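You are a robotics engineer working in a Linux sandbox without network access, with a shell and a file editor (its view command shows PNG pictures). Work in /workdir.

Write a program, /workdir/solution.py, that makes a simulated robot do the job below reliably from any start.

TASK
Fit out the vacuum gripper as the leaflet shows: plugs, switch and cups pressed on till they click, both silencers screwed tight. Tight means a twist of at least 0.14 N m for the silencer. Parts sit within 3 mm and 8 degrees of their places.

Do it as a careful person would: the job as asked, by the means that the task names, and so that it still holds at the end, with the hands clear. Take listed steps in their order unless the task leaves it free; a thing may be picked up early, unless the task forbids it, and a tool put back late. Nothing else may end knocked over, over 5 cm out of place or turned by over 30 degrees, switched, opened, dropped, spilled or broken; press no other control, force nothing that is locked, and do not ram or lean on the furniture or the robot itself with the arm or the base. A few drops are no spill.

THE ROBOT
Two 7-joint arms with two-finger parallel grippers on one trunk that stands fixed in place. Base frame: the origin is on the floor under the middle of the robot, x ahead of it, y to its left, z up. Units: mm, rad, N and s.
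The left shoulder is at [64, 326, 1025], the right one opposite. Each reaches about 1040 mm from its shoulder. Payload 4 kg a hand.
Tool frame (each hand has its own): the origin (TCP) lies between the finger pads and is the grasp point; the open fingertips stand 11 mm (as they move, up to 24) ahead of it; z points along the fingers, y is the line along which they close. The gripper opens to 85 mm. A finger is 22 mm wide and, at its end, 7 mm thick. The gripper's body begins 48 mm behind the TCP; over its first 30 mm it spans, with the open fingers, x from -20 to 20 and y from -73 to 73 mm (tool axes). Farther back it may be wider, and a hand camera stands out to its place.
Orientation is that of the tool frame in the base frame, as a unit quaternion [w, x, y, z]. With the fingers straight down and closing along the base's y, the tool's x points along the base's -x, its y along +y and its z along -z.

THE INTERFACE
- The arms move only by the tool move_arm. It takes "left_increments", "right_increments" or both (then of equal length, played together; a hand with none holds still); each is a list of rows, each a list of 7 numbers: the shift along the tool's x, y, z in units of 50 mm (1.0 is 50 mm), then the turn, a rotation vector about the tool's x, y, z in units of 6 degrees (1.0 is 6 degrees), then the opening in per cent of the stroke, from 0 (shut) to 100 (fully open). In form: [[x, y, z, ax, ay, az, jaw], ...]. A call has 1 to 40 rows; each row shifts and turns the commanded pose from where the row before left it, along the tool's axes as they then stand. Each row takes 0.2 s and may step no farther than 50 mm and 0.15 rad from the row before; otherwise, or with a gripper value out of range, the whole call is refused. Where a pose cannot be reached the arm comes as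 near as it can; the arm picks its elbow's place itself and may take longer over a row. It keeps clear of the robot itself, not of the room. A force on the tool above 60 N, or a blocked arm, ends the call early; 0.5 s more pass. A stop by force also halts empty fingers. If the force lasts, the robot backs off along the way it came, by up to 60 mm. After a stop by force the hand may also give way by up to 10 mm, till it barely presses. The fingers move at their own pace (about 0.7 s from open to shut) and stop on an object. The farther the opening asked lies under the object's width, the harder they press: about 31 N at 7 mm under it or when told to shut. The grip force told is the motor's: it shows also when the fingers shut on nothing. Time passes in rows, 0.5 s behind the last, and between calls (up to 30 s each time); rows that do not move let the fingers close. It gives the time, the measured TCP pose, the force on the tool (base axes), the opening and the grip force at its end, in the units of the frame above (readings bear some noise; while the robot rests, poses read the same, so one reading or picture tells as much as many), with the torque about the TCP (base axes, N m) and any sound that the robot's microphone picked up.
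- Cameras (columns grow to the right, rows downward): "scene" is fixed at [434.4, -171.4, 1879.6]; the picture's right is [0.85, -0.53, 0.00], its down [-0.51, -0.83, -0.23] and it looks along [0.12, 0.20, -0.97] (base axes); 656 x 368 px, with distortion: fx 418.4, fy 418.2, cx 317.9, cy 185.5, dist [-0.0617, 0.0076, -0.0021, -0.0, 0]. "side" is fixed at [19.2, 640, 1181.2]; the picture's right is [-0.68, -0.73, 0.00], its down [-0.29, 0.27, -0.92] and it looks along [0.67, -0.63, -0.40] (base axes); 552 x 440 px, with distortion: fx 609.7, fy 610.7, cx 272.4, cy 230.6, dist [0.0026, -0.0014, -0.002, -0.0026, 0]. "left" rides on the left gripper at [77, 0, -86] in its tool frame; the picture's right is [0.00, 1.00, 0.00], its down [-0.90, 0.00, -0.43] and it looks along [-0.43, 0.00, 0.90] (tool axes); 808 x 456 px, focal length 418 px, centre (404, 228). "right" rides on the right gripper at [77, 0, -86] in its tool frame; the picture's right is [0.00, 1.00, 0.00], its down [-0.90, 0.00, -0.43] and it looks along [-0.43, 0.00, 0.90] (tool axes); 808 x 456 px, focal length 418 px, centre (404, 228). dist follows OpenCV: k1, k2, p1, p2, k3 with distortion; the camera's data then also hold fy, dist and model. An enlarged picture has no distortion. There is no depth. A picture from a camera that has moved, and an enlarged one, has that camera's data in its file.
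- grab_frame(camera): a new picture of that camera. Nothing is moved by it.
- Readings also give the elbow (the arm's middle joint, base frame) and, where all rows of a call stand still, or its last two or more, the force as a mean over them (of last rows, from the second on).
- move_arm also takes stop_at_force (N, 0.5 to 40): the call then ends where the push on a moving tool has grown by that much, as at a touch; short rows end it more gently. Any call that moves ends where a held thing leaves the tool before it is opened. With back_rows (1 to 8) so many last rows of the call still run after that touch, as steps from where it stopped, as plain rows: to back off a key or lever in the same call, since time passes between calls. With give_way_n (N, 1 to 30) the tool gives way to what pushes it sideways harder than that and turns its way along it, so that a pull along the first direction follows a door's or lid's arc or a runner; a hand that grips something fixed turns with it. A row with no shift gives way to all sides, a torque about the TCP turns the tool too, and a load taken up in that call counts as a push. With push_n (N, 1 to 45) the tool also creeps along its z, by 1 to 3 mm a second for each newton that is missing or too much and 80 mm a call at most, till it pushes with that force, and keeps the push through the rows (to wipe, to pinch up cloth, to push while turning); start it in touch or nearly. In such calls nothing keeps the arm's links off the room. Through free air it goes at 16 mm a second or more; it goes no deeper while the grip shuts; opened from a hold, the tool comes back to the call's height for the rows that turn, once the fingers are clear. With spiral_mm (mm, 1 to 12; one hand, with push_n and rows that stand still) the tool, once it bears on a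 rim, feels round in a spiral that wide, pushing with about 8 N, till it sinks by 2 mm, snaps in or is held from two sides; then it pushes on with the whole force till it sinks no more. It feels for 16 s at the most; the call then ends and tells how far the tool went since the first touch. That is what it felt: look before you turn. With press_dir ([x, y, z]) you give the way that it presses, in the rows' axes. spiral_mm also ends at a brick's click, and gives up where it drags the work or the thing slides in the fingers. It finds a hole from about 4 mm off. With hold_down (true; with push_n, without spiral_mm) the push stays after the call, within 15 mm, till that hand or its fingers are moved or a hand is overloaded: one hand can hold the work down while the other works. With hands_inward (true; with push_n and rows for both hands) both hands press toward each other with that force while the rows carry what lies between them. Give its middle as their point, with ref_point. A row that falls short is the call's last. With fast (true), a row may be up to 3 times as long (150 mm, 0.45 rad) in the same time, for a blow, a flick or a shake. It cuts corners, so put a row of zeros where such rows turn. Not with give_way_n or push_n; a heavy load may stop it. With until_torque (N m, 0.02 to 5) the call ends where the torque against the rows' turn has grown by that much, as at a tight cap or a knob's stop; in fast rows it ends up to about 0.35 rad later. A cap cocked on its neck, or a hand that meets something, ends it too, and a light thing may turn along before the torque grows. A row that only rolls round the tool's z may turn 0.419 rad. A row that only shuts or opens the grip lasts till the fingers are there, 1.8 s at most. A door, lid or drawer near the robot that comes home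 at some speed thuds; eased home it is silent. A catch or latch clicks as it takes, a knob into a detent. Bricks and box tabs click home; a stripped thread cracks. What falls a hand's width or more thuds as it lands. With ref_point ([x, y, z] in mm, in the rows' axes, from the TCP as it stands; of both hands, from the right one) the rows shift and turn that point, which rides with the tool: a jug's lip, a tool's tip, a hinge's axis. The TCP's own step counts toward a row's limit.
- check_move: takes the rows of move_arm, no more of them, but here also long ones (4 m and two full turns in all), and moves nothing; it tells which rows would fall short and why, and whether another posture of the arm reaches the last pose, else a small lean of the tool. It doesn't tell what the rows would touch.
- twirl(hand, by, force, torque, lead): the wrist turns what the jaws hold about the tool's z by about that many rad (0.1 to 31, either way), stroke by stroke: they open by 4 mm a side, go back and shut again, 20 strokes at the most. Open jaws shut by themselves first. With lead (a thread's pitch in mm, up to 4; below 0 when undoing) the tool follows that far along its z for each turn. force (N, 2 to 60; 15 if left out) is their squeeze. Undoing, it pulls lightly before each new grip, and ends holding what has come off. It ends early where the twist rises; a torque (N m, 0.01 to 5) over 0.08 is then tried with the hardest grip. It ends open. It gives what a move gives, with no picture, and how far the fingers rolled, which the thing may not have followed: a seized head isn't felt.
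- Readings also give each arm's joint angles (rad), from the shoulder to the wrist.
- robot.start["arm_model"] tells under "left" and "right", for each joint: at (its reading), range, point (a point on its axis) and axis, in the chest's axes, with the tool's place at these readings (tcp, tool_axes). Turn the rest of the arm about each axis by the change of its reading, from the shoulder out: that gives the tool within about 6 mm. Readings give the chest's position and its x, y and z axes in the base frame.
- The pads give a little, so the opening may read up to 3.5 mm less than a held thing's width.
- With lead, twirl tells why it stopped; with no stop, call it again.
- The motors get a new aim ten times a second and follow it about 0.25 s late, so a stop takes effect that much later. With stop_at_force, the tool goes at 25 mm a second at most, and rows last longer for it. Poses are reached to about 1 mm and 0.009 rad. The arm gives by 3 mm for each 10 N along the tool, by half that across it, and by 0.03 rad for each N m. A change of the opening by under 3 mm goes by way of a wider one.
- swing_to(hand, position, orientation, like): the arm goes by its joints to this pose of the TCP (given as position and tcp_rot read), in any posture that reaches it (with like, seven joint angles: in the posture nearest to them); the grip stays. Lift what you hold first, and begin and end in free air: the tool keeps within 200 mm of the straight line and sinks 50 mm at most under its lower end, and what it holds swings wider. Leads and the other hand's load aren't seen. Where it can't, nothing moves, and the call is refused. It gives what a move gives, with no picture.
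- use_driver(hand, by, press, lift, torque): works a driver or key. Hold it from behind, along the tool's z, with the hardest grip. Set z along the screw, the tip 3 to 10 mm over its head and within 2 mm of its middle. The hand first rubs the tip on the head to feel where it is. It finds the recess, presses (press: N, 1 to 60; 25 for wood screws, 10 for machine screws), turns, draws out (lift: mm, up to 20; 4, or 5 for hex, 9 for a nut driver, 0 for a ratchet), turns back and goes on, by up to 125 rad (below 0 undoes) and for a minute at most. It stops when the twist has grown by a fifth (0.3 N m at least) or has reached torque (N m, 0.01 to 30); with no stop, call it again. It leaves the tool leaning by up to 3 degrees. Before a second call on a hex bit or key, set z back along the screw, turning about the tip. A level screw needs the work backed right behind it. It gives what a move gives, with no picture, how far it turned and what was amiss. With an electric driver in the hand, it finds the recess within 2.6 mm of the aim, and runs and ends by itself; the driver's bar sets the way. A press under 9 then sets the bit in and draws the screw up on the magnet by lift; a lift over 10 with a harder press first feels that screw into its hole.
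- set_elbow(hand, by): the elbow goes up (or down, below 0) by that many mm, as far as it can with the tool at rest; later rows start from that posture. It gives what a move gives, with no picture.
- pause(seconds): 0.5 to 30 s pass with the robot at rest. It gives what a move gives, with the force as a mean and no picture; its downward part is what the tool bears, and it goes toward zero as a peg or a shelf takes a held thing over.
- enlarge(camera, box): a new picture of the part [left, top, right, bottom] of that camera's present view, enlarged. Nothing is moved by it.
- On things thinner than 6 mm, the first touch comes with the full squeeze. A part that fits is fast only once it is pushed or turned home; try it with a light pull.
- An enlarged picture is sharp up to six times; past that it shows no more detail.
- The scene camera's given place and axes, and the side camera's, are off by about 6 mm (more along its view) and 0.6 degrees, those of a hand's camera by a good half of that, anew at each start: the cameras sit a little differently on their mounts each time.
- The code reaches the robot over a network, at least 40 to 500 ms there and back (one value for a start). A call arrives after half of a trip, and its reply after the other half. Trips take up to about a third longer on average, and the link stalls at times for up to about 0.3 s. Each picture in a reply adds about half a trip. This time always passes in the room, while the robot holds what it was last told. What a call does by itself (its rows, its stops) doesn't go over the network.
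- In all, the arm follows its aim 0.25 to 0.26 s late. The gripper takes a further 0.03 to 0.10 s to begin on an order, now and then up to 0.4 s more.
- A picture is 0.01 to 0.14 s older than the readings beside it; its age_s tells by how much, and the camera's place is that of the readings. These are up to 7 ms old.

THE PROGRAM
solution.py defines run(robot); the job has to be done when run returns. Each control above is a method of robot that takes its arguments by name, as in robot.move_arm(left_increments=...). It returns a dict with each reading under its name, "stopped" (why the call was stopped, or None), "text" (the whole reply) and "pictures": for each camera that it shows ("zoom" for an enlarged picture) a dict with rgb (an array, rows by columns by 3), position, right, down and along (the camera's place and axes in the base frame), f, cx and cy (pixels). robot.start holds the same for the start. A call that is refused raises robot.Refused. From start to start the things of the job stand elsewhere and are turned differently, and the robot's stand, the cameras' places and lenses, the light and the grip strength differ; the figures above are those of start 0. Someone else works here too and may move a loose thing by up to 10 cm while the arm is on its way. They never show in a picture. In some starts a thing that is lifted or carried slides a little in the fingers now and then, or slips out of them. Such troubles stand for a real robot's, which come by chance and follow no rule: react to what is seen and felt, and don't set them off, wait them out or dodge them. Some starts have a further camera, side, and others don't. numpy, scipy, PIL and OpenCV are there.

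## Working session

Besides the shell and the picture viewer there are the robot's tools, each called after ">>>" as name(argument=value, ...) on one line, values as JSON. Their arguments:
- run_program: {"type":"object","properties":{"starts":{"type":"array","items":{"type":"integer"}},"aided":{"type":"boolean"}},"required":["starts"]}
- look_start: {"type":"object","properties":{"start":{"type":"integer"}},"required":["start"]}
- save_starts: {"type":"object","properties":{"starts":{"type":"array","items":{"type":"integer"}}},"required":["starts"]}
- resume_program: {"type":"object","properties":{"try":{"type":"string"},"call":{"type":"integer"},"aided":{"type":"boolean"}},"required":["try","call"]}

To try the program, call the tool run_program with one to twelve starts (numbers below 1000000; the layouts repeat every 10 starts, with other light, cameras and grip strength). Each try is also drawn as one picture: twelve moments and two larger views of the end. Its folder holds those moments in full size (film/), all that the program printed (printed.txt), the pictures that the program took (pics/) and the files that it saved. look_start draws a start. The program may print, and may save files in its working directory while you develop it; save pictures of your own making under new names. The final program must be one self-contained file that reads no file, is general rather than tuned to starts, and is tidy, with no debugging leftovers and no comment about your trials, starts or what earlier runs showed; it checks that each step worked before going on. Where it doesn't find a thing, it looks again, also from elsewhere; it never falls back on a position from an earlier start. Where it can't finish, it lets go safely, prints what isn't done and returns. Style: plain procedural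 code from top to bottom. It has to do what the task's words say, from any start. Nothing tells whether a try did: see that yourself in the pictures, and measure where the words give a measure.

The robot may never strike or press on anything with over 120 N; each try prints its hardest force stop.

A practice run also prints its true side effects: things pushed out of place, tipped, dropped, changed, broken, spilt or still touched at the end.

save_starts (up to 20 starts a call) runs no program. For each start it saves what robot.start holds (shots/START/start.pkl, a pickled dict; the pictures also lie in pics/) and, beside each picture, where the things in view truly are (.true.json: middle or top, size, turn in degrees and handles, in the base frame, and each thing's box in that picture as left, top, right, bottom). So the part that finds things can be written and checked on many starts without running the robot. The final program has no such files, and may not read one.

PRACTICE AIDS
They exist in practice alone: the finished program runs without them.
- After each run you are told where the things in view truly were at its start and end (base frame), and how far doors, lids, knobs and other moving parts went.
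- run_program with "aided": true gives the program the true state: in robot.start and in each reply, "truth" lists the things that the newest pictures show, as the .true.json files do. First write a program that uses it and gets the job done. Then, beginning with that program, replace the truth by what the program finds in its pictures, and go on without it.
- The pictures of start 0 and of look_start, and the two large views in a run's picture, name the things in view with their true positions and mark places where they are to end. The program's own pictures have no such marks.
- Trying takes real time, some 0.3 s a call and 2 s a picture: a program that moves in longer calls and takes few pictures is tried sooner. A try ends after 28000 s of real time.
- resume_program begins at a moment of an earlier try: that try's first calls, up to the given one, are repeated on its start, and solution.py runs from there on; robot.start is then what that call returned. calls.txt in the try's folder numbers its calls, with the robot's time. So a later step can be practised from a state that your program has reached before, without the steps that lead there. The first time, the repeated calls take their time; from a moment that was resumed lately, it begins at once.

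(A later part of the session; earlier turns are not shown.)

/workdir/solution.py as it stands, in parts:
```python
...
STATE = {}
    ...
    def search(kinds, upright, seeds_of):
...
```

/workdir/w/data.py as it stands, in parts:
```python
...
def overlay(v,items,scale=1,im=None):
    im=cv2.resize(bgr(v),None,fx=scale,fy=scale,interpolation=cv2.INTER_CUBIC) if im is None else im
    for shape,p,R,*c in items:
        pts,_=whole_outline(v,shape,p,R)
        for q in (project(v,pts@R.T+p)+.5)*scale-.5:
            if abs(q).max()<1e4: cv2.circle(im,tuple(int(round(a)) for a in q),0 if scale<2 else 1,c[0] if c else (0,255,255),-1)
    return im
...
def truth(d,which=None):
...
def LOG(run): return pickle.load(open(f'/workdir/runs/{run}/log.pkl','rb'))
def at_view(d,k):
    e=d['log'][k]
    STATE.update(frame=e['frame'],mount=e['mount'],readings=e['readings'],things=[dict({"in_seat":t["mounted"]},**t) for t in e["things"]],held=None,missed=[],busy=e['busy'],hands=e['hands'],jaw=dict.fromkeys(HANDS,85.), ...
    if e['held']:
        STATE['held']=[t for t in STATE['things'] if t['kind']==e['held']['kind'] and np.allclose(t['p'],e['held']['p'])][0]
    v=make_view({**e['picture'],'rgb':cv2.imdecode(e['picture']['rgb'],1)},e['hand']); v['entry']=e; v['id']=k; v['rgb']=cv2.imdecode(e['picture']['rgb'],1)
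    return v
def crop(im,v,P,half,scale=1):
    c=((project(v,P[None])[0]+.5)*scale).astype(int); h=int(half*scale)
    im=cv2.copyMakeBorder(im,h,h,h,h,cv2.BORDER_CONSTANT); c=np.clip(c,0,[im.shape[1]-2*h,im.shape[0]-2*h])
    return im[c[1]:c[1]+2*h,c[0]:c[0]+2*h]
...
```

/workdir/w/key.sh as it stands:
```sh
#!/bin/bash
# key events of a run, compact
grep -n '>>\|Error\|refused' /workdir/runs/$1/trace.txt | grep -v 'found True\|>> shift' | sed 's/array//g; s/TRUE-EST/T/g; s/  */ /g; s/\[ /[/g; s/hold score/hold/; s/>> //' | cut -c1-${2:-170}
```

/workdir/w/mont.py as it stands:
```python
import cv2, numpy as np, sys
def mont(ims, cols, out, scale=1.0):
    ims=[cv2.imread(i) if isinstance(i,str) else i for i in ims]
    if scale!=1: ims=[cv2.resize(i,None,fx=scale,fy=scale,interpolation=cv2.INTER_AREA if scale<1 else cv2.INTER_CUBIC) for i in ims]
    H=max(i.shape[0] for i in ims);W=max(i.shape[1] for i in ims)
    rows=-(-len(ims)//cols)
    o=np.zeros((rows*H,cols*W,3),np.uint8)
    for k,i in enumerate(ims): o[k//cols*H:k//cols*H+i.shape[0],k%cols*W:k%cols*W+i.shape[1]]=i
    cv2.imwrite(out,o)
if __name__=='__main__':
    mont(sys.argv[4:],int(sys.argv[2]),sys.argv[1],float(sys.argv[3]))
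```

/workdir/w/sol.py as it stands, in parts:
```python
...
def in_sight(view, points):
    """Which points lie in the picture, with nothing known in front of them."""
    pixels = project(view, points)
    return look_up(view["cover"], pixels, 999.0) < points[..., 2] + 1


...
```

>>> run_program(starts=[150,151,152,153,154,155,156,157,158,159], aided=true)

```text
start 150: the program ran to its end; ended at 1984 s after 1045 calls; force stops 0; side effects: gripper cup on the floor; picture: runs/024_start150/film.png
truly, at the start (base frame, mm): spacer sleeve middle [688.0, 297.0, 755.0], turned 65.0 degrees; spacer sleeve middle [630.0, 328.0, 755.0], turned 55.0 degrees; spacer sleeve middle [607.0, -173.0, 755.0], turned 137.0 degrees; spacer sleeve middle [516.0, 10.0, 755.0], turned -23.0 degrees; pump cartridge middle [581.0, 74.0, 766.0], turned 176.0 degrees; locating pin middle [848.0, 184.0, 763.0], turned 99.0 degrees; pump cartridge middle [588.0, 268.0, 766.0], turned 94.0 degrees; locating pin middle [593.0, 8.0, 763.0], turned -176.0 degrees; suction cup middle [579.0, 202.0, 757.0], turned 97.0 degrees; suction cup middle [533.0, 308.0, 757.0], turned -68.0 degrees; suction cup middle [554.0, -262.0, 757.0], turned -148.0 degrees; suction cup middle [697.0, -416.0, 757.0], turned -175.0 degrees; silencer middle [565.0, 129.0, 762.0], turned -55.0 degrees; blanking plug middle [927.0, -241.0, 755.0], turned -15.0 degrees; silencer middle [603.0, -119.0, 762.0], turned 178.0 degrees; blanking plug middle [568.0, -489.0, 755.0], turned 109.0 degrees
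truly, at the end (base frame, mm): spacer sleeve middle [772.0, 65.0, 805.0], turned 34.0 degrees; spacer sleeve middle [668.0, -136.0, 805.0], turned 25.0 degrees; spacer sleeve middle [772.0, -135.0, 805.0], turned 136.0 degrees; spacer sleeve middle [668.0, 65.0, 805.0], turned -24.0 degrees; pump cartridge middle [768.0, 10.0, 816.0], turned 176.0 degrees; locating pin middle [720.0, -139.0, 813.0], turned 85.0 degrees; pump cartridge middle [768.0, -50.0, 816.0], turned 95.0 degrees; locating pin middle [720.0, 69.0, 813.0], turned -161.0 degrees; suction cup middle [772.0, 65.0, 837.0], turned 82.0 degrees; suction cup middle [1064.0, 486.0, 15.0], turned 146.0 degrees; suction cup middle [772.0, -135.0, 837.0], turned -148.0 degrees; suction cup middle [668.0, 65.0, 837.0], turned -130.0 degrees; silencer middle [768.0, -50.0, 826.0], turned -40.0 degrees; blanking plug middle [670.0, -85.0, 807.0], turned -14.0 degrees; silencer middle [768.0, 10.0, 826.0], turned -168.0 degrees; blanking plug middle [718.0, 10.0, 807.0], turned -33.0 degrees
Not done: cup
cpu 180 calls 1043 views 195 t 1984 {'PLAN call': 28, 'STAGE': 5, 'LOST': 5, 'SLID': 2, 'FAILED': 5, '>> things': 11, 'spiral_mm': 1}

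start 151: the program ran to its end; ended at 1921 s after 960 calls; force stops 0; side effects: gripper cup on the floor; picture: runs/024_start151/film.png
truly, at the start (base frame, mm): spacer sleeve middle [713.0, -454.0, 755.0], turned -177.0 degrees; spacer sleeve middle [732.0, -172.0, 755.0], turned 10.0 degrees; spacer sleeve middle [202.0, -604.0, 755.0], turned -165.0 degrees; spacer sleeve middle [212.0, -753.0, 755.0], turned -21.0 degrees; pump cartridge middle [757.0, -375.0, 766.0], turned -174.0 degrees; locating pin middle [411.0, -370.0, 763.0], turned -120.0 degrees; pump cartridge middle [642.0, -539.0, 766.0], turned 45.0 degrees; locating pin middle [544.0, -213.0, 763.0], turned 142.0 degrees; suction cup middle [377.0, -432.0, 757.0], turned 138.0 degrees; suction cup middle [616.0, -176.0, 757.0], turned -50.0 degrees; suction cup middle [333.0, -499.0, 757.0], turned -12.0 degrees; suction cup middle [311.0, -410.0, 757.0], turned 16.0 degrees; silencer middle [801.0, -314.0, 762.0], turned -1.0 degrees; blanking plug middle [145.0, -678.0, 755.0], turned 37.0 degrees; silencer middle [251.0, -458.0, 762.0], turned 112.0 degrees; blanking plug middle [439.0, -774.0, 755.0], turned -63.0 degrees
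truly, at the end (base frame, mm): spacer sleeve middle [627.0, -465.0, 805.0], turned -162.0 degrees; spacer sleeve middle [412.0, -532.0, 805.0], turned -4.0 degrees; spacer sleeve middle [553.0, -391.0, 805.0], turned -150.0 degrees; spacer sleeve middle [485.0, -606.0, 805.0], turned 24.0 degrees; pump cartridge middle [543.0, -543.0, 816.0], turned -165.0 degrees; locating pin middle [593.0, -425.0, 813.0], turned -135.0 degrees; pump cartridge middle [585.0, -500.0, 816.0], turned 44.0 degrees; locating pin middle [446.0, -572.0, 813.0], turned -152.0 degrees; suction cup middle [627.0, -465.0, 837.0], turned 138.0 degrees; suction cup middle [698.0, -709.0, 17.0], turned -58.0 degrees; suction cup middle [486.0, -606.0, 837.0], turned -12.0 degrees; suction cup middle [554.0, -391.0, 837.0], turned 32.0 degrees; silencer middle [585.0, -501.0, 826.0], turned -16.0 degrees; blanking plug middle [550.0, -465.0, 807.0], turned 53.0 degrees; silencer middle [543.0, -543.0, 826.0], turned 116.0 degrees; blanking plug middle [449.0, -499.0, 807.0], turned -48.0 degrees
Not done: cup
cpu 84 calls 960 views 185 t 1921 {'PLAN call': 30, 'STAGE': 5, 'LOST': 5, 'FAILED': 5, '>> things': 9}

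start 152: the program ran to its end; ended at 2573 s after 1195 calls; force stops 0; side effects: none; picture: runs/024_start152/film.png
truly, at the start (base frame, mm): spacer sleeve middle [773.0, 308.0, 755.0], turned 21.0 degrees; spacer sleeve middle [542.0, 278.0, 755.0], turned 0.0 degrees; spacer sleeve middle [578.0, -294.0, 755.0], turned 124.0 degrees; spacer sleeve middle [664.0, -442.0, 755.0], turned -94.0 degrees; pump cartridge middle [758.0, 190.0, 772.0], turned -134.0 degrees; locating pin middle [519.0, -12.0, 763.0], turned 87.0 degrees; pump cartridge middle [616.0, 344.0, 766.0], turned 85.0 degrees; locating pin middle [601.0, 264.0, 763.0], turned 90.0 degrees; suction cup middle [605.0, 57.0, 757.0], turned 75.0 degrees; suction cup middle [620.0, -65.0, 757.0], turned -116.0 degrees; suction cup middle [720.0, -415.0, 757.0], turned 77.0 degrees; suction cup middle [542.0, -177.0, 757.0], turned 38.0 degrees; silencer middle [539.0, 70.0, 762.0], turned 49.0 degrees; blanking plug middle [629.0, 8.0, 755.0], turned 95.0 degrees; silencer middle [805.0, -366.0, 762.0], turned 57.0 degrees; blanking plug middle [612.0, -379.0, 755.0], turned 6.0 degrees
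truly, at the end (base frame, mm): spacer sleeve middle [668.0, -135.0, 805.0], turned -52.0 degrees; spacer sleeve middle [772.0, 65.0, 805.0], turned -30.0 degrees; spacer sleeve middle [772.0, -135.0, 805.0], turned 145.0 degrees; spacer sleeve middle [668.0, 65.0, 805.0], turned 86.0 degrees; pump cartridge middle [768.0, 9.0, 816.0], turned -149.0 degrees; locating pin middle [720.0, -139.0, 813.0], turned 76.0 degrees; pump cartridge middle [768.0, -51.0, 816.0], turned 26.0 degrees; locating pin middle [720.0, 69.0, 813.0], turned 75.0 degrees; suction cup middle [772.0, 65.0, 837.0], turned 73.0 degrees; suction cup middle [668.0, -135.0, 837.0], turned 71.0 degrees; suction cup middle [668.0, 65.0, 837.0], turned 108.0 degrees; suction cup middle [772.0, -135.0, 837.0], turned 38.0 degrees; silencer middle [768.0, -50.0, 826.0], turned -28.0 degrees; blanking plug middle [670.0, -85.0, 807.0], turned 110.0 degrees; silencer middle [768.0, 10.0, 826.0], turned 87.0 degrees; blanking plug middle [718.0, 10.0, 807.0], turned 126.0 degrees
Done.
cpu 198 calls 1192 views 225 t 2573 {'PLAN call': 32, 'STAGE': 5, 'LOST': 8, 'FAILED': 8, '>> things': 13, 'spiral_mm': 1}

start 153: the program ran to its end; ended at 2399 s after 1207 calls; force stops 0; side effects: gripper cup on the floor; picture: runs/024_start153/film.png
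truly, at the start (base frame, mm): spacer sleeve middle [595.0, 175.0, 755.0], turned -68.0 degrees; spacer sleeve middle [807.0, 174.0, 755.0], turned -21.0 degrees; spacer sleeve middle [597.0, -133.0, 755.0], turned 159.0 degrees; spacer sleeve middle [530.0, -263.0, 755.0], turned -131.0 degrees; pump cartridge middle [537.0, 21.0, 766.0], turned -179.0 degrees; locating pin middle [558.0, -67.0, 763.0], turned -145.0 degrees; pump cartridge middle [602.0, 97.0, 766.0], turned -7.0 degrees; locating pin middle [642.0, 273.0, 763.0], turned -173.0 degrees; suction cup middle [567.0, -202.0, 757.0], turned 108.0 degrees; suction cup middle [589.0, 43.0, 757.0], turned 125.0 degrees; suction cup middle [820.0, -405.0, 757.0], turned 147.0 degrees; suction cup middle [554.0, -320.0, 757.0], turned -154.0 degrees; silencer middle [545.0, 210.0, 762.0], turned -105.0 degrees; blanking plug middle [662.0, -462.0, 755.0], turned -70.0 degrees; silencer middle [571.0, -513.0, 762.0], turned -107.0 degrees; blanking plug middle [570.0, -416.0, 755.0], turned 80.0 degrees
truly, at the end (base frame, mm): spacer sleeve middle [668.0, 14.0, 805.0], turned -94.0 degrees; spacer sleeve middle [772.0, 15.0, 805.0], turned -36.0 degrees; spacer sleeve middle [772.0, -185.0, 805.0], turned 159.0 degrees; spacer sleeve middle [668.0, -185.0, 805.0], turned -131.0 degrees; pump cartridge middle [768.0, -100.0, 816.0], turned 165.0 degrees; locating pin middle [720.0, -189.0, 813.0], turned -151.0 degrees; pump cartridge middle [768.0, -41.0, 816.0], turned -38.0 degrees; locating pin middle [720.0, 19.0, 813.0], turned 157.0 degrees; suction cup middle [772.0, -185.0, 837.0], turned 108.0 degrees; suction cup middle [772.0, 15.0, 837.0], turned 125.0 degrees; suction cup middle [668.0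, 15.0, 837.0], turned -6.0 degrees; suction cup middle [899.0, 255.0, 15.0], turned 149.0 degrees; silencer middle [768.0, -40.0, 826.0], turned -135.0 degrees; blanking plug middle [670.0, -135.0, 807.0], turned -25.0 degrees; silencer middle [768.0, -100.0, 826.0], turned 104.0 degrees; blanking plug middle [718.0, -40.0, 807.0], turned 124.0 degrees
Not done: cup
cpu 285 calls 1206 views 223 t 2399 {'PLAN call': 32, 'STAGE': 4, 'LOST': 4, 'SLID': 1, 'FAILED': 6, '>> things': 15, 'spiral_mm': 1, 'home part': 2}

start 154: the program ran to its end; ended at 2299 s after 1221 calls; force stops 0; side effects: gripper cup on the floor; gripper cup on the floor; picture: runs/024_start154/film.png
truly, at the start (base frame, mm): spacer sleeve middle [712.0, -186.0, 755.0], turned -2.0 degrees; spacer sleeve middle [889.0, -466.0, 755.0], turned -61.0 degrees; spacer sleeve middle [535.0, -736.0, 755.0], turned 28.0 degrees; spacer sleeve middle [442.0, -532.0, 755.0], turned 22.0 degrees; pump cartridge middle [544.0, -423.0, 766.0], turned -10.0 degrees; locating pin middle [766.0, -463.0, 763.0], turned -2.0 degrees; pump cartridge middle [565.0, -328.0, 766.0], turned -59.0 degrees; locating pin middle [792.0, -373.0, 769.0], turned 106.0 degrees; suction cup middle [646.0, -305.0, 757.0], turned -70.0 degrees; suction cup middle [501.0, -510.0, 757.0], turned -149.0 degrees; suction cup middle [408.0, -837.0, 757.0], turned 21.0 degrees; suction cup middle [387.0, -573.0, 757.0], turned 47.0 degrees; silencer middle [783.0, -280.0, 762.0], turned 144.0 degrees; blanking plug middle [435.0, -469.0, 755.0], turned -85.0 degrees; silencer middle [514.0, -847.0, 762.0], turned -109.0 degrees; blanking plug middle [327.0, -527.0, 755.0], turned -95.0 degrees
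truly, at the end (base frame, mm): spacer sleeve middle [659.0, -426.0, 805.0], turned -33.0 degrees; spacer sleeve middle [519.0, -567.0, 805.0], turned -89.0 degrees; spacer sleeve middle [592.0, -641.0, 805.0], turned -129.0 degrees; spacer sleeve middle [733.0, -500.0, 805.0], turned 53.0 degrees; pump cartridge middle [691.0, -536.0, 816.0], turned -10.0 degrees; locating pin middle [699.0, -460.0, 813.0], turned -47.0 degrees; pump cartridge middle [649.0, -578.0, 816.0], turned -89.0 degrees; locating pin middle [552.0, -607.0, 813.0], turned 76.0 degrees; suction cup middle [949.0, -764.0, 17.0], turned 166.0 degrees; suction cup middle [733.0, -500.0, 837.0], turned -135.0 degrees; suction cup middle [-3.0, -443.0, 17.0], turned 140.0 degrees; suction cup middle [592.0, -641.0, 837.0], turned 101.0 degrees; silencer middle [692.0, -536.0, 826.0], turned 129.0 degrees; blanking plug middle [555.0, -534.0, 807.0], turned -85.0 degrees; silencer middle [649.0, -578.0, 826.0], turned 119.0 degrees; blanking plug middle [656.0, -501.0, 807.0], turned -87.0 degrees
Not done: cup, cup
cpu 139 calls 1220 views 273 t 2299 {'PLAN call': 36, 'STAGE': 7, 'LOST': 11, 'FAILED': 12, '>> things': 19}

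start 155: the program ran to its end; ended at 2278 s after 1104 calls; force stops 0; side effects: gripper cup on the floor; picture: runs/024_start155/film.png
truly, at the start (base frame, mm): spacer sleeve middle [384.0, -365.0, 755.0], turned 104.0 degrees; spacer sleeve middle [549.0, -180.0, 755.0], turned -89.0 degrees; spacer sleeve middle [155.0, -661.0, 755.0], turned 99.0 degrees; spacer sleeve middle [251.0, -831.0, 755.0], turned 169.0 degrees; pump cartridge middle [646.0, -114.0, 766.0], turned -111.0 degrees; locating pin middle [525.0, -265.0, 763.0], turned 15.0 degrees; pump cartridge middle [609.0, -164.0, 747.0], turned -39.0 degrees; locating pin middle [709.0, -312.0, 746.0], turned -130.0 degrees; suction cup middle [270.0, -508.0, 757.0], turned -41.0 degrees; suction cup middle [653.0, -412.0, 757.0], turned -1.0 degrees; suction cup middle [423.0, -403.0, 757.0], turned 148.0 degrees; suction cup middle [515.0, -714.0, 757.0], turned 141.0 degrees; silencer middle [703.0, -355.0, 762.0], turned -29.0 degrees; blanking plug middle [320.0, -465.0, 755.0], turned 114.0 degrees; silencer middle [367.0, -787.0, 762.0], turned 118.0 degrees; blanking plug middle [260.0, -719.0, 755.0], turned 143.0 degrees
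truly, at the end (base frame, mm): 
Not done: cup
cpu 134 calls 1104 views 225 t 2278 {'PLAN call': 35, 'STAGE': 8, 'LOST': 7, 'FAILED': 8, '>> things': 13, 'spiral_mm': 4}

start 156: the program ran to its end; ended at 3042 s after 1019 calls; force stops 0; side effects: none; picture: runs/024_start156/film.png
truly, at the start (base frame, mm): spacer sleeve middle [430.0, -438.0, 755.0], turned 99.0 degrees; spacer sleeve middle [535.0, -274.0, 755.0], turned 158.0 degrees; spacer sleeve middle [368.0, -856.0, 755.0], turned -126.0 degrees; spacer sleeve middle [343.0, -756.0, 755.0], turned -83.0 degrees; pump cartridge middle [731.0, -439.0, 766.0], turned 113.0 degrees; locating pin middle [510.0, -680.0, 763.0], turned -133.0 degrees; pump cartridge middle [282.0, -478.0, 766.0], turned 38.0 degrees; locating pin middle [385.0, -414.0, 763.0], turned -3.0 degrees; suction cup middle [638.0, -352.0, 757.0], turned 29.0 degrees; suction cup middle [483.0, -327.0, 757.0], turned 10.0 degrees; suction cup middle [74.0, -818.0, 757.0], turned 128.0 degrees; suction cup middle [383.0, -499.0, 757.0], turned 77.0 degrees; silencer middle [645.0, -453.0, 762.0], turned -87.0 degrees; blanking plug middle [249.0, -503.0, 755.0], turned 0.0 degrees; silencer middle [301.0, -896.0, 762.0], turned 21.0 degrees; blanking plug middle [253.0, -649.0, 755.0], turned 86.0 degrees
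truly, at the end (base frame, mm): spacer sleeve middle [430.0, -438.0, 755.0], turned 99.0 degrees; spacer sleeve middle [535.0, -274.0, 755.0], turned 158.0 degrees; spacer sleeve middle [368.0, -856.0, 755.0], turned -126.0 degrees; spacer sleeve middle [343.0, -756.0, 755.0], turned -83.0 degrees; pump cartridge middle [731.0, -439.0, 766.0], turned 113.0 degrees; locating pin middle [510.0, -680.0, 763.0], turned -133.0 degrees; pump cartridge middle [282.0, -478.0, 766.0], turned 38.0 degrees; locating pin middle [385.0, -414.0, 763.0], turned -3.0 degrees; suction cup middle [638.0, -352.0, 757.0], turned 29.0 degrees; suction cup middle [483.0, -327.0, 757.0], turned 10.0 degrees; suction cup middle [74.0, -818.0, 757.0], turned 128.0 degrees; suction cup middle [383.0, -499.0, 757.0], turned 77.0 degrees; silencer middle [645.0, -453.0, 762.0], turned -87.0 degrees; blanking plug middle [444.0, -571.0, 807.0], turned 14.0 degrees; silencer middle [301.0, -896.0, 762.0], turned 21.0 degrees; blanking plug middle [343.0, -605.0, 807.0], turned 40.0 degrees
Not done: switch, pin, pin, cartridge, cartridge, silencer, silencer, sleeve, sleeve, sleeve, sleeve, cup, cup, cup, cup
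cpu 559 calls 1019 views 310 t 3041 {'PLAN call': 40, 'STAGE': 19, 'LOST': 1, 'FAILED': 19, '>> things': 37}

start 157: the program ran to its end; ended at 1223 s after 498 calls; force stops 0; side effects: gripper switch on the floor; picture: runs/024_start157/film.png
truly, at the start (base frame, mm): spacer sleeve middle [637.0, -200.0, 755.0], turned 45.0 degrees; spacer sleeve middle [465.0, -279.0, 755.0], turned 9.0 degrees; spacer sleeve middle [376.0, -555.0, 755.0], turned -179.0 degrees; spacer sleeve middle [173.0, -715.0, 755.0], turned -156.0 degrees; pump cartridge middle [599.0, -374.0, 766.0], turned 159.0 degrees; locating pin middle [391.0, -484.0, 763.0], turned 117.0 degrees; pump cartridge middle [390.0, -409.0, 766.0], turned -23.0 degrees; locating pin middle [826.0, -350.0, 763.0], turned -10.0 degrees; suction cup middle [446.0, -395.0, 757.0], turned -123.0 degrees; suction cup middle [583.0, -244.0, 757.0], turned 123.0 degrees; suction cup middle [472.0, -704.0, 757.0], turned -11.0 degrees; suction cup middle [328.0, -398.0, 757.0], turned -80.0 degrees; silencer middle [646.0, -125.0, 762.0], turned 117.0 degrees; blanking plug middle [366.0, -803.0, 755.0], turned -42.0 degrees; silencer middle [237.0, -587.0, 762.0], turned -46.0 degrees; blanking plug middle [295.0, -859.0, 755.0], turned 145.0 degrees
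truly, at the end (base frame, mm): spacer sleeve middle [637.0, -200.0, 755.0], turned 45.0 degrees; spacer sleeve middle [465.0, -279.0, 755.0], turned 9.0 degrees; spacer sleeve middle [376.0, -555.0, 755.0], turned -179.0 degrees; spacer sleeve middle [173.0, -715.0, 755.0], turned -156.0 degrees; pump cartridge middle [575.0, -366.0, 747.0], turned 39.0 degrees; locating pin middle [391.0, -484.0, 763.0], turned 117.0 degrees; pump cartridge middle [390.0, -409.0, 766.0], turned -23.0 degrees; locating pin middle [826.0, -350.0, 763.0], turned -10.0 degrees; suction cup middle [446.0, -395.0, 757.0], turned -123.0 degrees; suction cup middle [583.0, -244.0, 757.0], turned 123.0 degrees; suction cup middle [472.0, -704.0, 757.0], turned -11.0 degrees; suction cup middle [338.0, -373.0, 755.0], turned -67.0 degrees; silencer middle [646.0, -125.0, 762.0], turned 117.0 degrees; blanking plug middle [550.0, -465.0, 807.0], turned 180.0 degrees; silencer middle [237.0, -587.0, 762.0], turned -46.0 degrees; blanking plug middle [449.0, -499.0, 807.0], turned 176.0 degrees
Not done: switch, pin, pin, cartridge, cartridge, silencer, silencer, sleeve, sleeve, sleeve, sleeve, cup, cup, cup, cup
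cpu 232 calls 498 views 127 t 1223 {'PLAN call': 14, 'STAGE': 3, 'LOST': 7, 'FAILED': 7, '>> things': 12}

start 158: the program ran to its end; ended at 2173 s after 988 calls; force stops 0; side effects: none; picture: runs/024_start158/film.png
truly, at the start (base frame, mm): spacer sleeve middle [542.0, -270.0, 755.0], turned 15.0 degrees; spacer sleeve middle [618.0, -549.0, 755.0], turned 33.0 degrees; spacer sleeve middle [132.0, -655.0, 755.0], turned 143.0 degrees; spacer sleeve middle [398.0, -803.0, 755.0], turned 55.0 degrees; pump cartridge middle [409.0, -480.0, 766.0], turned 76.0 degrees; locating pin middle [634.0, -305.0, 763.0], turned -143.0 degrees; pump cartridge middle [557.0, -422.0, 772.0], turned 75.0 degrees; locating pin middle [332.0, -608.0, 763.0], turned -150.0 degrees; suction cup middle [344.0, -491.0, 757.0], turned 98.0 degrees; suction cup middle [722.0, -368.0, 757.0], turned -99.0 degrees; suction cup middle [253.0, -643.0, 757.0], turned -70.0 degrees; suction cup middle [200.0, -765.0, 757.0], turned 137.0 degrees; silencer middle [439.0, -377.0, 762.0], turned -172.0 degrees; blanking plug middle [317.0, -891.0, 755.0], turned 87.0 degrees; silencer middle [135.0, -908.0, 762.0], turned -150.0 degrees; blanking plug middle [264.0, -722.0, 761.0], turned -171.0 degrees
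truly, at the end (base frame, mm): spacer sleeve middle [483.0, -532.0, 805.0], turned -15.0 degrees; spacer sleeve middle [556.0, -606.0, 805.0], turned 45.0 degrees; spacer sleeve middle [341.0, -674.0, 805.0], turned 173.0 degrees; spacer sleeve middle [415.0, -747.0, 805.0], turned 115.0 degrees; pump cartridge middle [515.0, -642.0, 816.0], turned 76.0 degrees; locating pin middle [375.0, -713.0, 813.0], turned -113.0 degrees; pump cartridge middle [473.0, -685.0, 816.0], turned 45.0 degrees; locating pin middle [522.0, -567.0, 813.0], turned -138.0 degrees; suction cup middle [483.0, -532.0, 837.0], turned -24.0 degrees; suction cup middle [619.0, -462.0, 766.0], turned -61.0 degrees; suction cup middle [556.0, -606.0, 837.0], turned -41.0 degrees; suction cup middle [415.0, -747.0, 837.0], turned 167.0 degrees; silencer middle [515.0, -642.0, 826.0], turned 158.0 degrees; blanking plug middle [479.0, -607.0, 807.0], turned 117.0 degrees; silencer middle [472.0, -684.0, 826.0], turned -133.0 degrees; blanking plug middle [378.0, -640.0, 807.0], turned -149.0 degrees
Not done: cup
cpu 128 calls 987 views 201 t 2173 {'PLAN call': 30, 'STAGE': 3, 'LOST': 4, 'FAILED': 6, '>> things': 13, 'home part': 1}

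start 159: the program ran to its end; ended at 1679 s after 721 calls; force stops 0; side effects: none; picture: runs/024_start159/film.png
truly, at the start (base frame, mm): spacer sleeve middle [649.0, -611.0, 755.0], turned -99.0 degrees; spacer sleeve middle [743.0, -194.0, 755.0], turned 33.0 degrees; spacer sleeve middle [341.0, -475.0, 755.0], turned 142.0 degrees; spacer sleeve middle [358.0, -853.0, 755.0], turned 7.0 degrees; pump cartridge middle [857.0, -303.0, 766.0], turned 76.0 degrees; locating pin middle [550.0, -370.0, 763.0], turned 102.0 degrees; pump cartridge middle [782.0, -401.0, 766.0], turned 78.0 degrees; locating pin middle [581.0, -345.0, 763.0], turned 44.0 degrees; suction cup middle [653.0, -198.0, 757.0], turned -80.0 degrees; suction cup middle [442.0, -445.0, 757.0], turned -116.0 degrees; suction cup middle [395.0, -505.0, 757.0], turned -58.0 degrees; suction cup middle [478.0, -345.0, 757.0], turned -10.0 degrees; silencer middle [666.0, -123.0, 762.0], turned -55.0 degrees; blanking plug middle [475.0, -692.0, 755.0], turned 164.0 degrees; silencer middle [311.0, -586.0, 762.0], turned -117.0 degrees; blanking plug middle [624.0, -405.0, 755.0], turned -88.0 degrees
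truly, at the end (base frame, mm): spacer sleeve middle [647.0, -610.0, 755.0], turned -100.0 degrees; spacer sleeve middle [743.0, -194.0, 755.0], turned 33.0 degrees; spacer sleeve middle [341.0, -475.0, 755.0], turned 142.0 degrees; spacer sleeve middle [358.0, -853.0, 755.0], turned 7.0 degrees; pump cartridge middle [600.0, -733.0, 760.0], turned 114.0 degrees; locating pin middle [482.0, -607.0, 813.0], turned -126.0 degrees; pump cartridge middle [621.0, -536.0, 816.0], turned 64.0 degrees; locating pin middle [629.0, -460.0, 813.0], turned 30.0 degrees; suction cup middle [653.0, -198.0, 757.0], turned -80.0 degrees; suction cup middle [442.0, -445.0, 757.0], turned -116.0 degrees; suction cup middle [395.0, -505.0, 757.0], turned -58.0 degrees; suction cup middle [478.0, -345.0, 757.0], turned -10.0 degrees; silencer middle [666.0, -123.0, 762.0], turned -55.0 degrees; blanking plug middle [484.0, -534.0, 807.0], turned -167.0 degrees; silencer middle [311.0, -586.0, 762.0], turned -117.0 degrees; blanking plug middle [585.0, -501.0, 807.0], turned -85.0 degrees
Not done: cartridge, silencer, silencer, sleeve, sleeve, sleeve, sleeve, cup, cup, cup, cup
cpu 276 calls 721 views 186 t 1679 {'PLAN call': 20, 'STAGE': 6, 'LOST': 7, 'SLID': 1, 'FAILED': 8, '>> things': 17}
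```

```bash
cd /workdir && cp w/solution_023.py solution.py; cat > w/u5.py <<'E'
from data import *
import re,glob
# every loss: kind, where the part was let go (test) or the hand's last two places, and where the part was truly seen next
for path in sorted(glob.glob('/workdir/runs/02[0124]_*')):
    run=os.path.basename(path); d=LOG(run); lines=open(path+'/trace.txt').read().split('\n')
    STATE['frame']=d['frame']
    for i,l in enumerate(lines):
        if not l.startswith('>> LOST'): continue
        kind=l.split()[2]; j=max(j for j in range(i) if 'PLAN call' in lines[j])
        test=[x for x in lines[j:i] if 'TEST DROP' in x]
        pos=[re.search(r'\[(.*?)\]',x)[1] for x in lines[j:i] if x.startswith('  #')]
        kv=max(int(x.split()[1]) for x in lines[:i] if x.startswith('  view'))
        before=[t for t in truth(d,range(max(0,kv-60),kv+1)) if t['kind']==kind]
        after=[t for t in truth(d,range(kv+2,min(kv+9,len(d['log'])))) if t['kind']==kind and all(np.linalg.norm(t['c']-u['c'])>6 for u in before)]
        at=np.array(re.search(r'\[(.*?)\]',test[0])[1].split() if test else pos[-3].split(),float)
        print(run[-3:],kind[:3],'T' if test else 'REAL',at.round().astype(int),'->',' '.join('%s t%s d%.0f'%(t['c'].round().astype(int),t['tilt'],np.linalg.norm((t['c']-at)[:2])) for t in after[:1]+after[1:][-1:]))
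E
cd w && python3 u5.py | sed 's/  */ /g; s/\[ /[/g' | sort -k2,2 -s
```

```text
145 car T [-10 137 86] -> [-13 195 -43] t90 d58
145 car T [-84 201 92] -> [-104 109 -43] t90 d94
146 car T [-13 -101 93] -> [44 -91 -43] t90 d58
148 car T [-83 -115 87] -> [-60 -100 -43] t90 d28
148 car T [-35 -50 93] -> [-20 48 7] t90 d99
148 car T [229 162 13] -> [232 97 -43] t90 d65
148 car T [232 135 147] -> [254 -45 -43] t90 d181
148 car T [283 19 35] -> [282 62 -43] t90 d43
148 car T [319 98 3] -> [286 83 -43] t90 d36
148 car T [272 92 56] -> [160 131 -43] t90 d118
151 car T [-108 89 89] -> [-115 136 -43] t90 d48
155 car T [-151 148 79] -> [-207 17 -42] t90 d142
155 car REAL [239 138 6] -> 
155 car T [181 126 86] -> [202 131 -42] t90 d21
155 car T [10 74 87] -> [15 116 -42] t90 d42
155 car T [-70 -70 87] -> [-71 -70 27] t0 d1
159 car T [7 53 86] -> [28 132 -43] t90 d82
159 car T [110 151 93] -> [108 173 -30] t53 d22
136 cup REAL [-337 -19 125] -> [-168 92 -35] t74 d202
136 cup REAL [394 -86 -7] -> [340 -128 -33] t180 d68
141 cup T [121 -64 89] -> [226 -185 -35] t74 d160
142 cup T [-89 -12 88] -> [47 -132 -33] t180 d182
142 cup T [-7 -44 90] -> [26 -13 15] t74 d45
148 cup T [130 -42 90] -> [253 -61 -35] t74 d124
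148 cup T [263 -86 85] -> [250 -37 -35] t74 d51 [304 -150 -33] t180 d76
148 cup T [93 -37 136] -> [71 19 17] t180 d60
148 cup T [362 28 179] -> [365 29 -33] t180 d3
150 cup REAL [-343 -187 -10] -> [-348 -189 -35] t74 d6
150 cup T [-350 -172 118] -> [-520 345 -775] t74 d544
151 cup T [-157 -71 86] -> [24 274 -773] t180 d390
152 cup T [61 -4 87] -> [240 94 -33] t180 d204
152 cup T [-104 -165 128] -> [-58 -171 -33] t180 d46
152 cup T [76 -54 77] -> [29 -37 18] t7 d50
153 cup T [49 -61 91] -> [-339 178 -775] t74 d456
153 cup T [-20 5 86] -> [18 -10 15] t74 d41
154 cup T [-124 22 87] -> 
154 cup T [173 -76 91] -> 
154 cup T [120 57 85] -> [-65 391 -773] t180 d382 [152 -76 -35] t74 d137
154 cup REAL [304 115 -6] -> 
154 cup T [-89 -173 189] -> [381 -509 -773] t180 d578
155 cup T [-53 -87 87] -> 
158 cup T [-93 28 88] -> [-63 19 16] t79 d31
158 cup T [-223 -2 87] -> [-247 -5 -24] t41 d24
140 pin T [-129 42 86] -> [-148 41 -44] t90 d19
140 pin T [17 -134 143] -> [-218 -509 -784] t90 d442
141 pin T [-34 -133 88] -> [-22 -100 -44] t90 d35
141 pin T [166 65 86] -> [237 94 -44] t90 d77
142 pin T [-31 -150 87] -> [-47 -170 -44] t90 d26
142 pin T [-50 -57 88] -> [-44 -41 6] t90 d18
143 pin T [91 4 86] -> [70 14 6] t90 d23
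145 pin REAL [-169 -161 91] -> 
149 pin T [55 -9 85] -> [39 -33 6] t90 d29
151 pin T [8 -21 85] -> [39 -16 6] t90 d32
152 pin T [-46 -100 89] -> [-30 -162 -44] t90 d64
153 pin T [-100 -8 87] -> [-86 -32 6] t90 d27
153 pin T [-4 -135 50] -> [119 -197 -44] t90 d137
159 pin T [-112 -112 85] -> [-100 -101 -44] t90 d16
159 pin T [48 74 94] -> [-71 130 -44] t90 d131
122 plu REAL [315 -62 128] -> [-15 124 -42] t90 d379
128 plu REAL [189 -74 74] -> 
140 plu T [-38 -3 81] -> [23 -34 8] t90 d69
142 plu T [232 -29 77] -> [190 45 -42] t90 d85
143 plu T [83 -43 84] -> [156 -12 -42] t90 d79
143 plu T [250 -100 86] -> [275 -110 -42] t90 d27
143 plu T [11 -123 67] -> [-75 -120 -42] t90 d86
143 plu T [-46 -128 95] -> [17 -155 -42] t90 d69
143 plu T [133 -112 94] -> [146 -119 -42] t90 d15
147 plu T [81 -14 86] -> [96 -29 8] t90 d21
148 plu T [83 63 87] -> [93 152 -42] t90 d89
148 plu T [196 136 93] -> [194 134 -42] t90 d3
148 plu T [-3 16 85] -> [-1 18 8] t90 d3
150 plu T [72 -26 77] -> [85 -35 8] t90 d16
150 plu T [19 -131 92] -> [13 -104 -42] t90 d28
150 plu T [13 -118 92] -> [26 -110 -42] t90 d15
154 plu T [161 -145 93] -> [105 -170 -42] t90 d62
157 plu T [301 101 85] -> [396 70 -42] t90 d100
157 plu T [411 81 156] -> [438 64 -42] t90 d32
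157 plu T [452 67 136] -> [256 196 -42] t90 d235
157 plu T [-201 114 96] -> [-181 -52 -29] t0 d167
157 plu T [-157 -41 86] -> [-180 -24 -36] t90 d29
157 plu T [-169 -14 95] -> [-309 109 -42] t90 d186
159 plu T [107 157 35] -> [126 140 -42] t90 d25
159 plu T [138 163 34] -> [267 59 -42] t90 d166
123 sil REAL [-43 42 128] -> [-204 -186 -35] t91 d280
133 sil REAL [250 -69 129] -> [5 -11 15] t91 d252
134 sil REAL [-289 -71 133] -> [-163 49 -35] t91 d175
145 sil T [18 50 85] -> [15 49 41] t0 d3
148 sil T [125 57 85] -> [170 50 -35] t91 d46
152 sil T [-116 -174 86] -> [-109 -171 -28] t0 d8
154 sil T [230 135 85] -> [204 132 -35] t91 d26
154 sil T [36 136 107] -> [13 188 -26] t166 d57
154 sil T [-11 -168 48] -> [-38 -221 -35] t91 d60
158 sil T [219 46 85] -> [407 -16 -35] t91 d198
135 sle REAL [423 45 116] -> [215 88 -35] t0 d213
141 sle T [-149 93 86] -> [-151 79 -39] t90 d14
145 sle T [-201 -144 85] -> [-208 -141 -35] t0 d7
145 sle T [-154 -91 86] -> [11 -92 -35] t0 d165
151 sle T [-142 -41 89] -> [-130 -70 -39] t90 d32
151 sle T [-128 -56 167] -> [-134 -93 -39] t90 d37
152 sle T [-237 66 86] -> [-135 152 -39] t90 d133
152 sle T [-20 -113 98] -> [-5 -127 -39] t90 d20
152 sle T [-188 -135 128] -> [-181 -126 -35] t0 d11
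154 sle T [159 70 86] -> [125 96 -35] t180 d43
154 sle REAL [99 -49 34] -> 
155 sle T [-174 -113 86] -> [-250 -149 -38] t90 d84
140 swi T [50 -84 90] -> 
140 swi T [-49 -107 49] -> 
142 swi T [168 63 86] -> 
156 swi T [-213 115 84] -> 
157 swi T [126 -95 87] -> 
158 swi T [280 6 86] -> 
159 swi T [34 -35 85] -> 
```

```bash
cd /workdir && w/key.sh 024_start156 200 | grep -v "hold\|rise\|home home" | sed 's/\(things [0-9]* views; missing {[^}]*}\).*\(swi[^:]*:[0-9.]*\).*/\1 \2/' | sed -n 4,34p | cut -c1-150; grep -o "swi\[[^:]*:[0-9.]*" runs/024_start156/trace.txt | uniq -c | head -12; grep -n "found" runs/024_start156/trace.txt | sed -n 7,14p; echo; w/key.sh 024_start158 120 | tail -12; echo;  w/key.sh 024_start159 120 | tail -16
```

```text
108:PLAN call 99 switch [-12. -46. 1.5] ('switch', ([209., -116., -29.]), 'right', (2, -90), ([23. , 0. , 14.9]), 'c0.3', 'STAGE [-207. 136. -29.]')
128:PLAN call 118 switch [-12. -46. 1.5] ('switch', ([-208., 137., -29.]), 'right', (2, -45), ([15.1, 0. , 34. ]), 'c3.9', 'seat')
141:TEST DROP switch [-213. 115. 84.]
144:TRAVEL FAILED
147:LOST switch
165:things 6 views; missing {} lea[58 199]:0.99 lef[-235 -39]:0.86 rig[251 -50]:0.72 cup[-53 -96]:0.90 cup[-245 -147]:0.88 cup[391 -89]:0.86 car[3 -18
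180:things 13 views; missing {} lea[58 199]:0.99 lef[-235 -39]:0.86 rig[251 -50]:0.72 cup[-245 -147]:0.90 cup[-53 -96]:0.90 cup[-337 -19]:0.88 cup[391
181:PLAN call 176 switch [-12. -46. 1.5] None
182:PLAN call 176 switch [-12. -46. 1.5] ('switch', ([-142., -9., -36.]), 'right', (3, -70), ([29.4, 0. , 29.6]), 'c9.2', 'STAGE [-207. 136. -36.]')
189:PICK FAILED
206:things 6 views; missing {} lea[58 199]:0.99 lef[-235 -39]:0.86 rig[251 -50]:0.72 cup[-53 -96]:0.91 cup[-245 -147]:0.87 cup[-337 -19]:0.85 cup[391 
221:things 13 views; missing {} lea[58 199]:0.99 lef[-235 -39]:0.86 rig[251 -50]:0.72 cup[-245 -147]:0.91 cup[-53 -96]:0.90 cup[-337 -19]:0.89 cup[391
222:PLAN call 223 switch [-12. -46. 1.5] None
223:PLAN call 223 switch [-12. -46. 1.5] ('switch', ([-142., -9., -36.]), 'right', (3, -70), ([29.4, 0. , 29.6]), 'c9.2', 'STAGE [-207. 136. -36.]')
230:PICK FAILED
247:things 6 views; missing {} lea[58 199]:0.99 lef[-235 -39]:0.86 rig[251 -50]:0.72 cup[-53 -96]:0.90 cup[-245 -147]:0.89 car[3 -182]:0.87 cup[-337 -
262:things 13 views; missing {} lea[58 199]:0.99 lef[-235 -39]:0.86 rig[251 -50]:0.72 cup[-245 -147]:0.93 cup[-53 -96]:0.92 cup[-337 -19]:0.89 car[3 -
263:PLAN call 270 switch [-12. -46. 1.5] None
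264:PLAN call 270 switch [-12. -46. 1.5] ('switch', ([-142., -9., -36.]), 'right', (3, -70), ([29.4, 0. , 29.6]), 'c9.2', 'STAGE [-207. 136. -36.]')
271:PICK FAILED
288:things 6 views; missing {} lea[58 199]:0.99 lef[-235 -39]:0.86 rig[251 -50]:0.72 cup[-53 -96]:0.90 cup[391 -89]:0.87 cup[-337 -19]:0.87 cup[-245 -
303:things 13 views; missing {} lea[58 199]:0.99 lef[-235 -39]:0.86 rig[251 -50]:0.72 cup[-53 -96]:0.90 cup[-245 -147]:0.90 cup[-337 -19]:0.89 cup[391
304:PLAN call 317 switch [-12. -46. 1.5] None
305:PLAN call 317 switch [-12. -46. 1.5] ('switch', ([-142., -9., -36.]), 'right', (3, -70), ([29.4, 0. , 29.6]), 'c9.2', 'STAGE [-207. 136. -36.]')
318:PICK FAILED
335:things 6 views; missing {} lea[58 199]:0.99 lef[-235 -39]:0.86 rig[251 -50]:0.72 cup[-53 -96]:0.92 cup[-245 -147]:0.88 cup[-337 -19]:0.86 car[3 -1
350:things 13 views; missing {} lea[58 199]:0.99 lef[-235 -39]:0.86 rig[251 -50]:0.72 cup[-53 -96]:0.91 cup[-245 -147]:0.90 cup[-337 -19]:0.88 cup[391
351:PLAN call 369 switch [-12. -46. 1.5] None
352:PLAN call 369 switch [-12. -46. 1.5] ('switch', ([-142., -9., -36.]), 'right', (3, -70), ([29.4, 0. , 29.6]), 'c9.0', 'STAGE [-207. 136. -36.]')
359:PICK FAILED
376:things 6 views; missing {} lea[58 199]:0.99 lef[-235 -39]:0.86 rig[251 -50]:0.72 cup[-53 -96]:0.92 cup[-245 -147]:0.87 cup[391 -89]:0.86 car[3 -18
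      1 swi[ 209 -116]L:0.61
      1 swi[-142   -9]L:0.56
      1 swi[-142   -9]L:0.58
      1 swi[-142   -9]L:0.56
      1 swi[-142   -9]L:0.57
      1 swi[-142   -9]L:0.53
      1 swi[-142   -9]L:0.57
      1 swi[-142   -9]L:0.52
      1 swi[-142   -9]L:0.57
      1 swi[-142   -9]L:0.51
      1 swi[-142   -9]L:0.57
      1 swi[-142   -9]L:0.54
132:>> found True switch [-206.8  136.3  -29. ] score 0.06 sight 1.00 
135:>> found True switch [-207.   136.2  -29. ] score 0.06 sight 1.00 
186:>> found True switch [-142.7   -9.3  -36. ] score 0.12 sight 1.00 
227:>> found True switch [-142.7   -9.5  -36. ] score 0.13 sight 1.00 
268:>> found True switch [-142.6   -9.6  -36. ] score 0.14 sight 1.00 
309:>> found True switch [-142.8   -9.4  -36. ] score 0.13 sight 1.00 
312:>> found True switch [-142.8   -9.5  -36. ] score 0.11 sight 1.00 
356:>> found True switch [-143.    -9.9  -36. ] score 0.15 sight 1.00 

1006:hold n90 0.89 T [0.3 0.4 0.7] tilt 75
1011:PLAN call 912 cup [-100. -52. 30.] ('cup', ([183., 136., -39.]), 'right', (0, 52), ([-21.2, 0. , 36.7]), 'c6.3', 's
1024: !! swing_to refused it found no way there; nothing moved
1029:hold n90 0.96 T [0.4 0.9 -0.2] tilt 2
1042:home home depth 12 off [-1.7 0.4 0.6] ['snap']
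1050:rise 2.0 score 0.73 T [-1.5 -0. 0.2] tilt 0
1052:PLAN call 947 cup [100. -52. 30.] None
1065:things 6 views; missing {'cup': 1} lea[-35 154]:0.99 lef[-232 -34]:0.85 rig[149 -31]:0.71
1080:things 13 views; missing {'cup': 1} lea[-35 154]:0.99 lef[-232 -34]:0.85 rig[149 -31]:0.71
1081:PLAN call 986 cup [100. -52. 30.] None
1082:PLAN call 986 cup [100. -52. 30.] None
1083:PLAN call 986 cup [100. -52. 30.] None

615:TEST DROP cartridge [7. 53. 86.]
618:TRAVEL FAILED
620:LOST cartridge
624:rise None score 0.11 T [-61. 0.6 -0.2] tilt 0
637:things 6 views; missing {'silencer': 1, 'cup': 1} lea[53 181]:0.95 lef[-235 -40]:0.87 rig[235 -40]:0.78 cup[-306 -16
652:things 13 views; missing {} lea[53 181]:0.95 lef[-235 -40]:0.87 rig[235 -40]:0.78 cup[-306 -168]:0.91 cup[18 -143]:0
653:PLAN call 661 cartridge [15. 48. 0.] ('cartridge', ([35., 157., -43.]), 'right', (0, -90), ([22. , 0. , 22.5]), 'c1.
667:TEST DROP cartridge [110. 151. 93.]
670:TRAVEL FAILED
673:LOST cartridge
678:rise None score 0.07 T [-61. 0.6 -0.2] tilt 0
691:things 6 views; missing {'cartridge': 1, 'silencer': 1, 'cup': 1} lea[53 181]:0.95 lef[-235 -40]:0.87 rig[235 -40]:0
706:things 13 views; missing {'cartridge': 1} lea[53 181]:0.95 lef[-235 -40]:0.87 rig[235 -40]:0.78 cup[-306 -168]:0.91 
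707:PLAN call 720 cartridge [15. 48. 0.] None
708:PLAN call 720 cartridge [15. 48. 0.] None
709:PLAN call 720 cartridge [15. 48. 0.] None
```

```bash
cd /workdir && sed -n '182,190p;305,319p' runs/024_start156/trace.txt | sed 's/  */ /g' | cut -c1-230; cat > w/u6.py <<'E'
from data import *
ims=[]
for run,P,kk in (('024_start156',[-150,-9,-36],None),('024_start158',[-247,-5,-24],None),('024_start159',[108,173,-30],None)):
    d=LOG(run); n=len(d['log']); P=np.array(P,float)
    vs=[at_view(d,k) for k in range(n-15,n)]
    vs=[v for v in vs if in_sight(v,P[None])[0]]
    for v in sorted(vs,key=lambda v:np.linalg.norm(v['c']-P))[:5]:
        ims.append(crop(overlay(v,[],2.5),v,P,65,2.5)[:320,:320])
mont(ims,5,'o.png')
E
cd w && python3 u6.py
```

```text
>> PLAN call 176 switch [-12. -46. 1.5] ('switch', array([-142., -9., -36.]), 'right', (3, -70), array([29.4, 0. , 29.6]), 'c9.2', 'STAGE [-207. 136. -36.]')
 #177 t444.5 mo r [-168.6 -158.1 131.8] y96 l21 op 47.9 g0 F [ 0.8 -0.3 0.4] T [-0. -0.01 0.02] 
 #178 t446.8 sw r [-170.1 -63.8 116.9] y64 l20 op 47.9 g0 dq [ 0.01 -0. 0.02 -0. -0.02 -0. 0.03] 
 view 42 call 180
>> found True switch [-142.7 -9.3 -36. ] score 0.12 sight 1.00 
 #181 t455.1 mo r [-160.6 -48.2 13.3] y65 l20 op 47.9 g0 F [ 0.4 -0.2 1.8] T [-0.02 0.01 -0.04] {'stop_at_force': 8} {'stopped': 'row 5 (right hand): TOUCH'}
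 #182 t457.9 mo r [-169.4 -65.3 117.2] y64 l20 op 47.9 g0 F [-0. -0.3 -0.3] T [-0.01 0.01 0.01] 
>> PICK FAILED
 #183 t471.6 sw r [ 10.4 -61.5 104.3] y-140 l11 op 47.9 g0 dq [-0.03 -0. -0.03 0. 0.02 -0.01 -0.02] 
>> PLAN call 317 switch [-12. -46. 1.5] ('switch', array([-142., -9., -36.]), 'right', (3, -70), array([29.4, 0. , 29.6]), 'c9.2', 'STAGE [-207. 136. -36.]')
 #318 t888.2 mo r [-168.6 -158.2 132.3] y96 l21 op 47.9 g0 F [ 0.1 -0.6 0. ] T [-0.01 -0.01 0. ] 
 #319 t890.6 sw r [-169.4 -64.5 116.4] y64 l20 op 47.9 g0 dq [-0. 0. 0. 0. 0. 0. 0.] 
 view 87 call 321
>> found True switch [-142.8 -9.4 -36. ] score 0.13 sight 1.00 
 #322 t898.8 mo r [-163.1 -47.3 9.1] y64 l20 op 47.9 g0 F [-0.1 -0.7 0.3] T [0. 0.03 0.01] {'stop_at_force': 8} 
 view 88 call 323
>> found True switch [-142.8 -9.5 -36. ] score 0.11 sight 1.00 
 #324 t901.2 mo r [-162.9 -47.5 9.3] y64 l20 op 47.7 g0 F [-2.4 0.4 2.1] T [ 0.04 -0.01 -0.04] 
 #325 t902.6 mo r [-162. -46.8 8.6] y64 l20 op 48.1 g0 F [-3.5 -2.6 2.9] T [-0. -0.08 -0.09] 
 #326 t904.1 mo r [-161.4 -47.1 8.5] y65 l20 op 48.1 g0 F [-3. -1.8 3.1] T [-0.01 -0.13 -0.03] 
 #327 t905.6 mo r [-161.3 -47.2 6.8] y64 l20 op 48.1 g0 F [-1.6 -0.7 0.9] T [ 0. 0. -0.03] {'stop_at_force': 8} {'stopped': 'row 3 (right hand): TOUCH'}
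 #328 t908.4 mo r [-169.1 -64.1 115.4] y64 l20 op 48.1 g0 F [-0.7 0.1 0.4] T [ 0.02 -0.04 -0.02] 
>> PICK FAILED
 #329 t922.1 sw r [ 10.1 -61.3 105. ] y-141 l11 op 48.1 g0 dq [-0.03 -0. -0.04 0. 0.02 -0.01 -0.02] 
```

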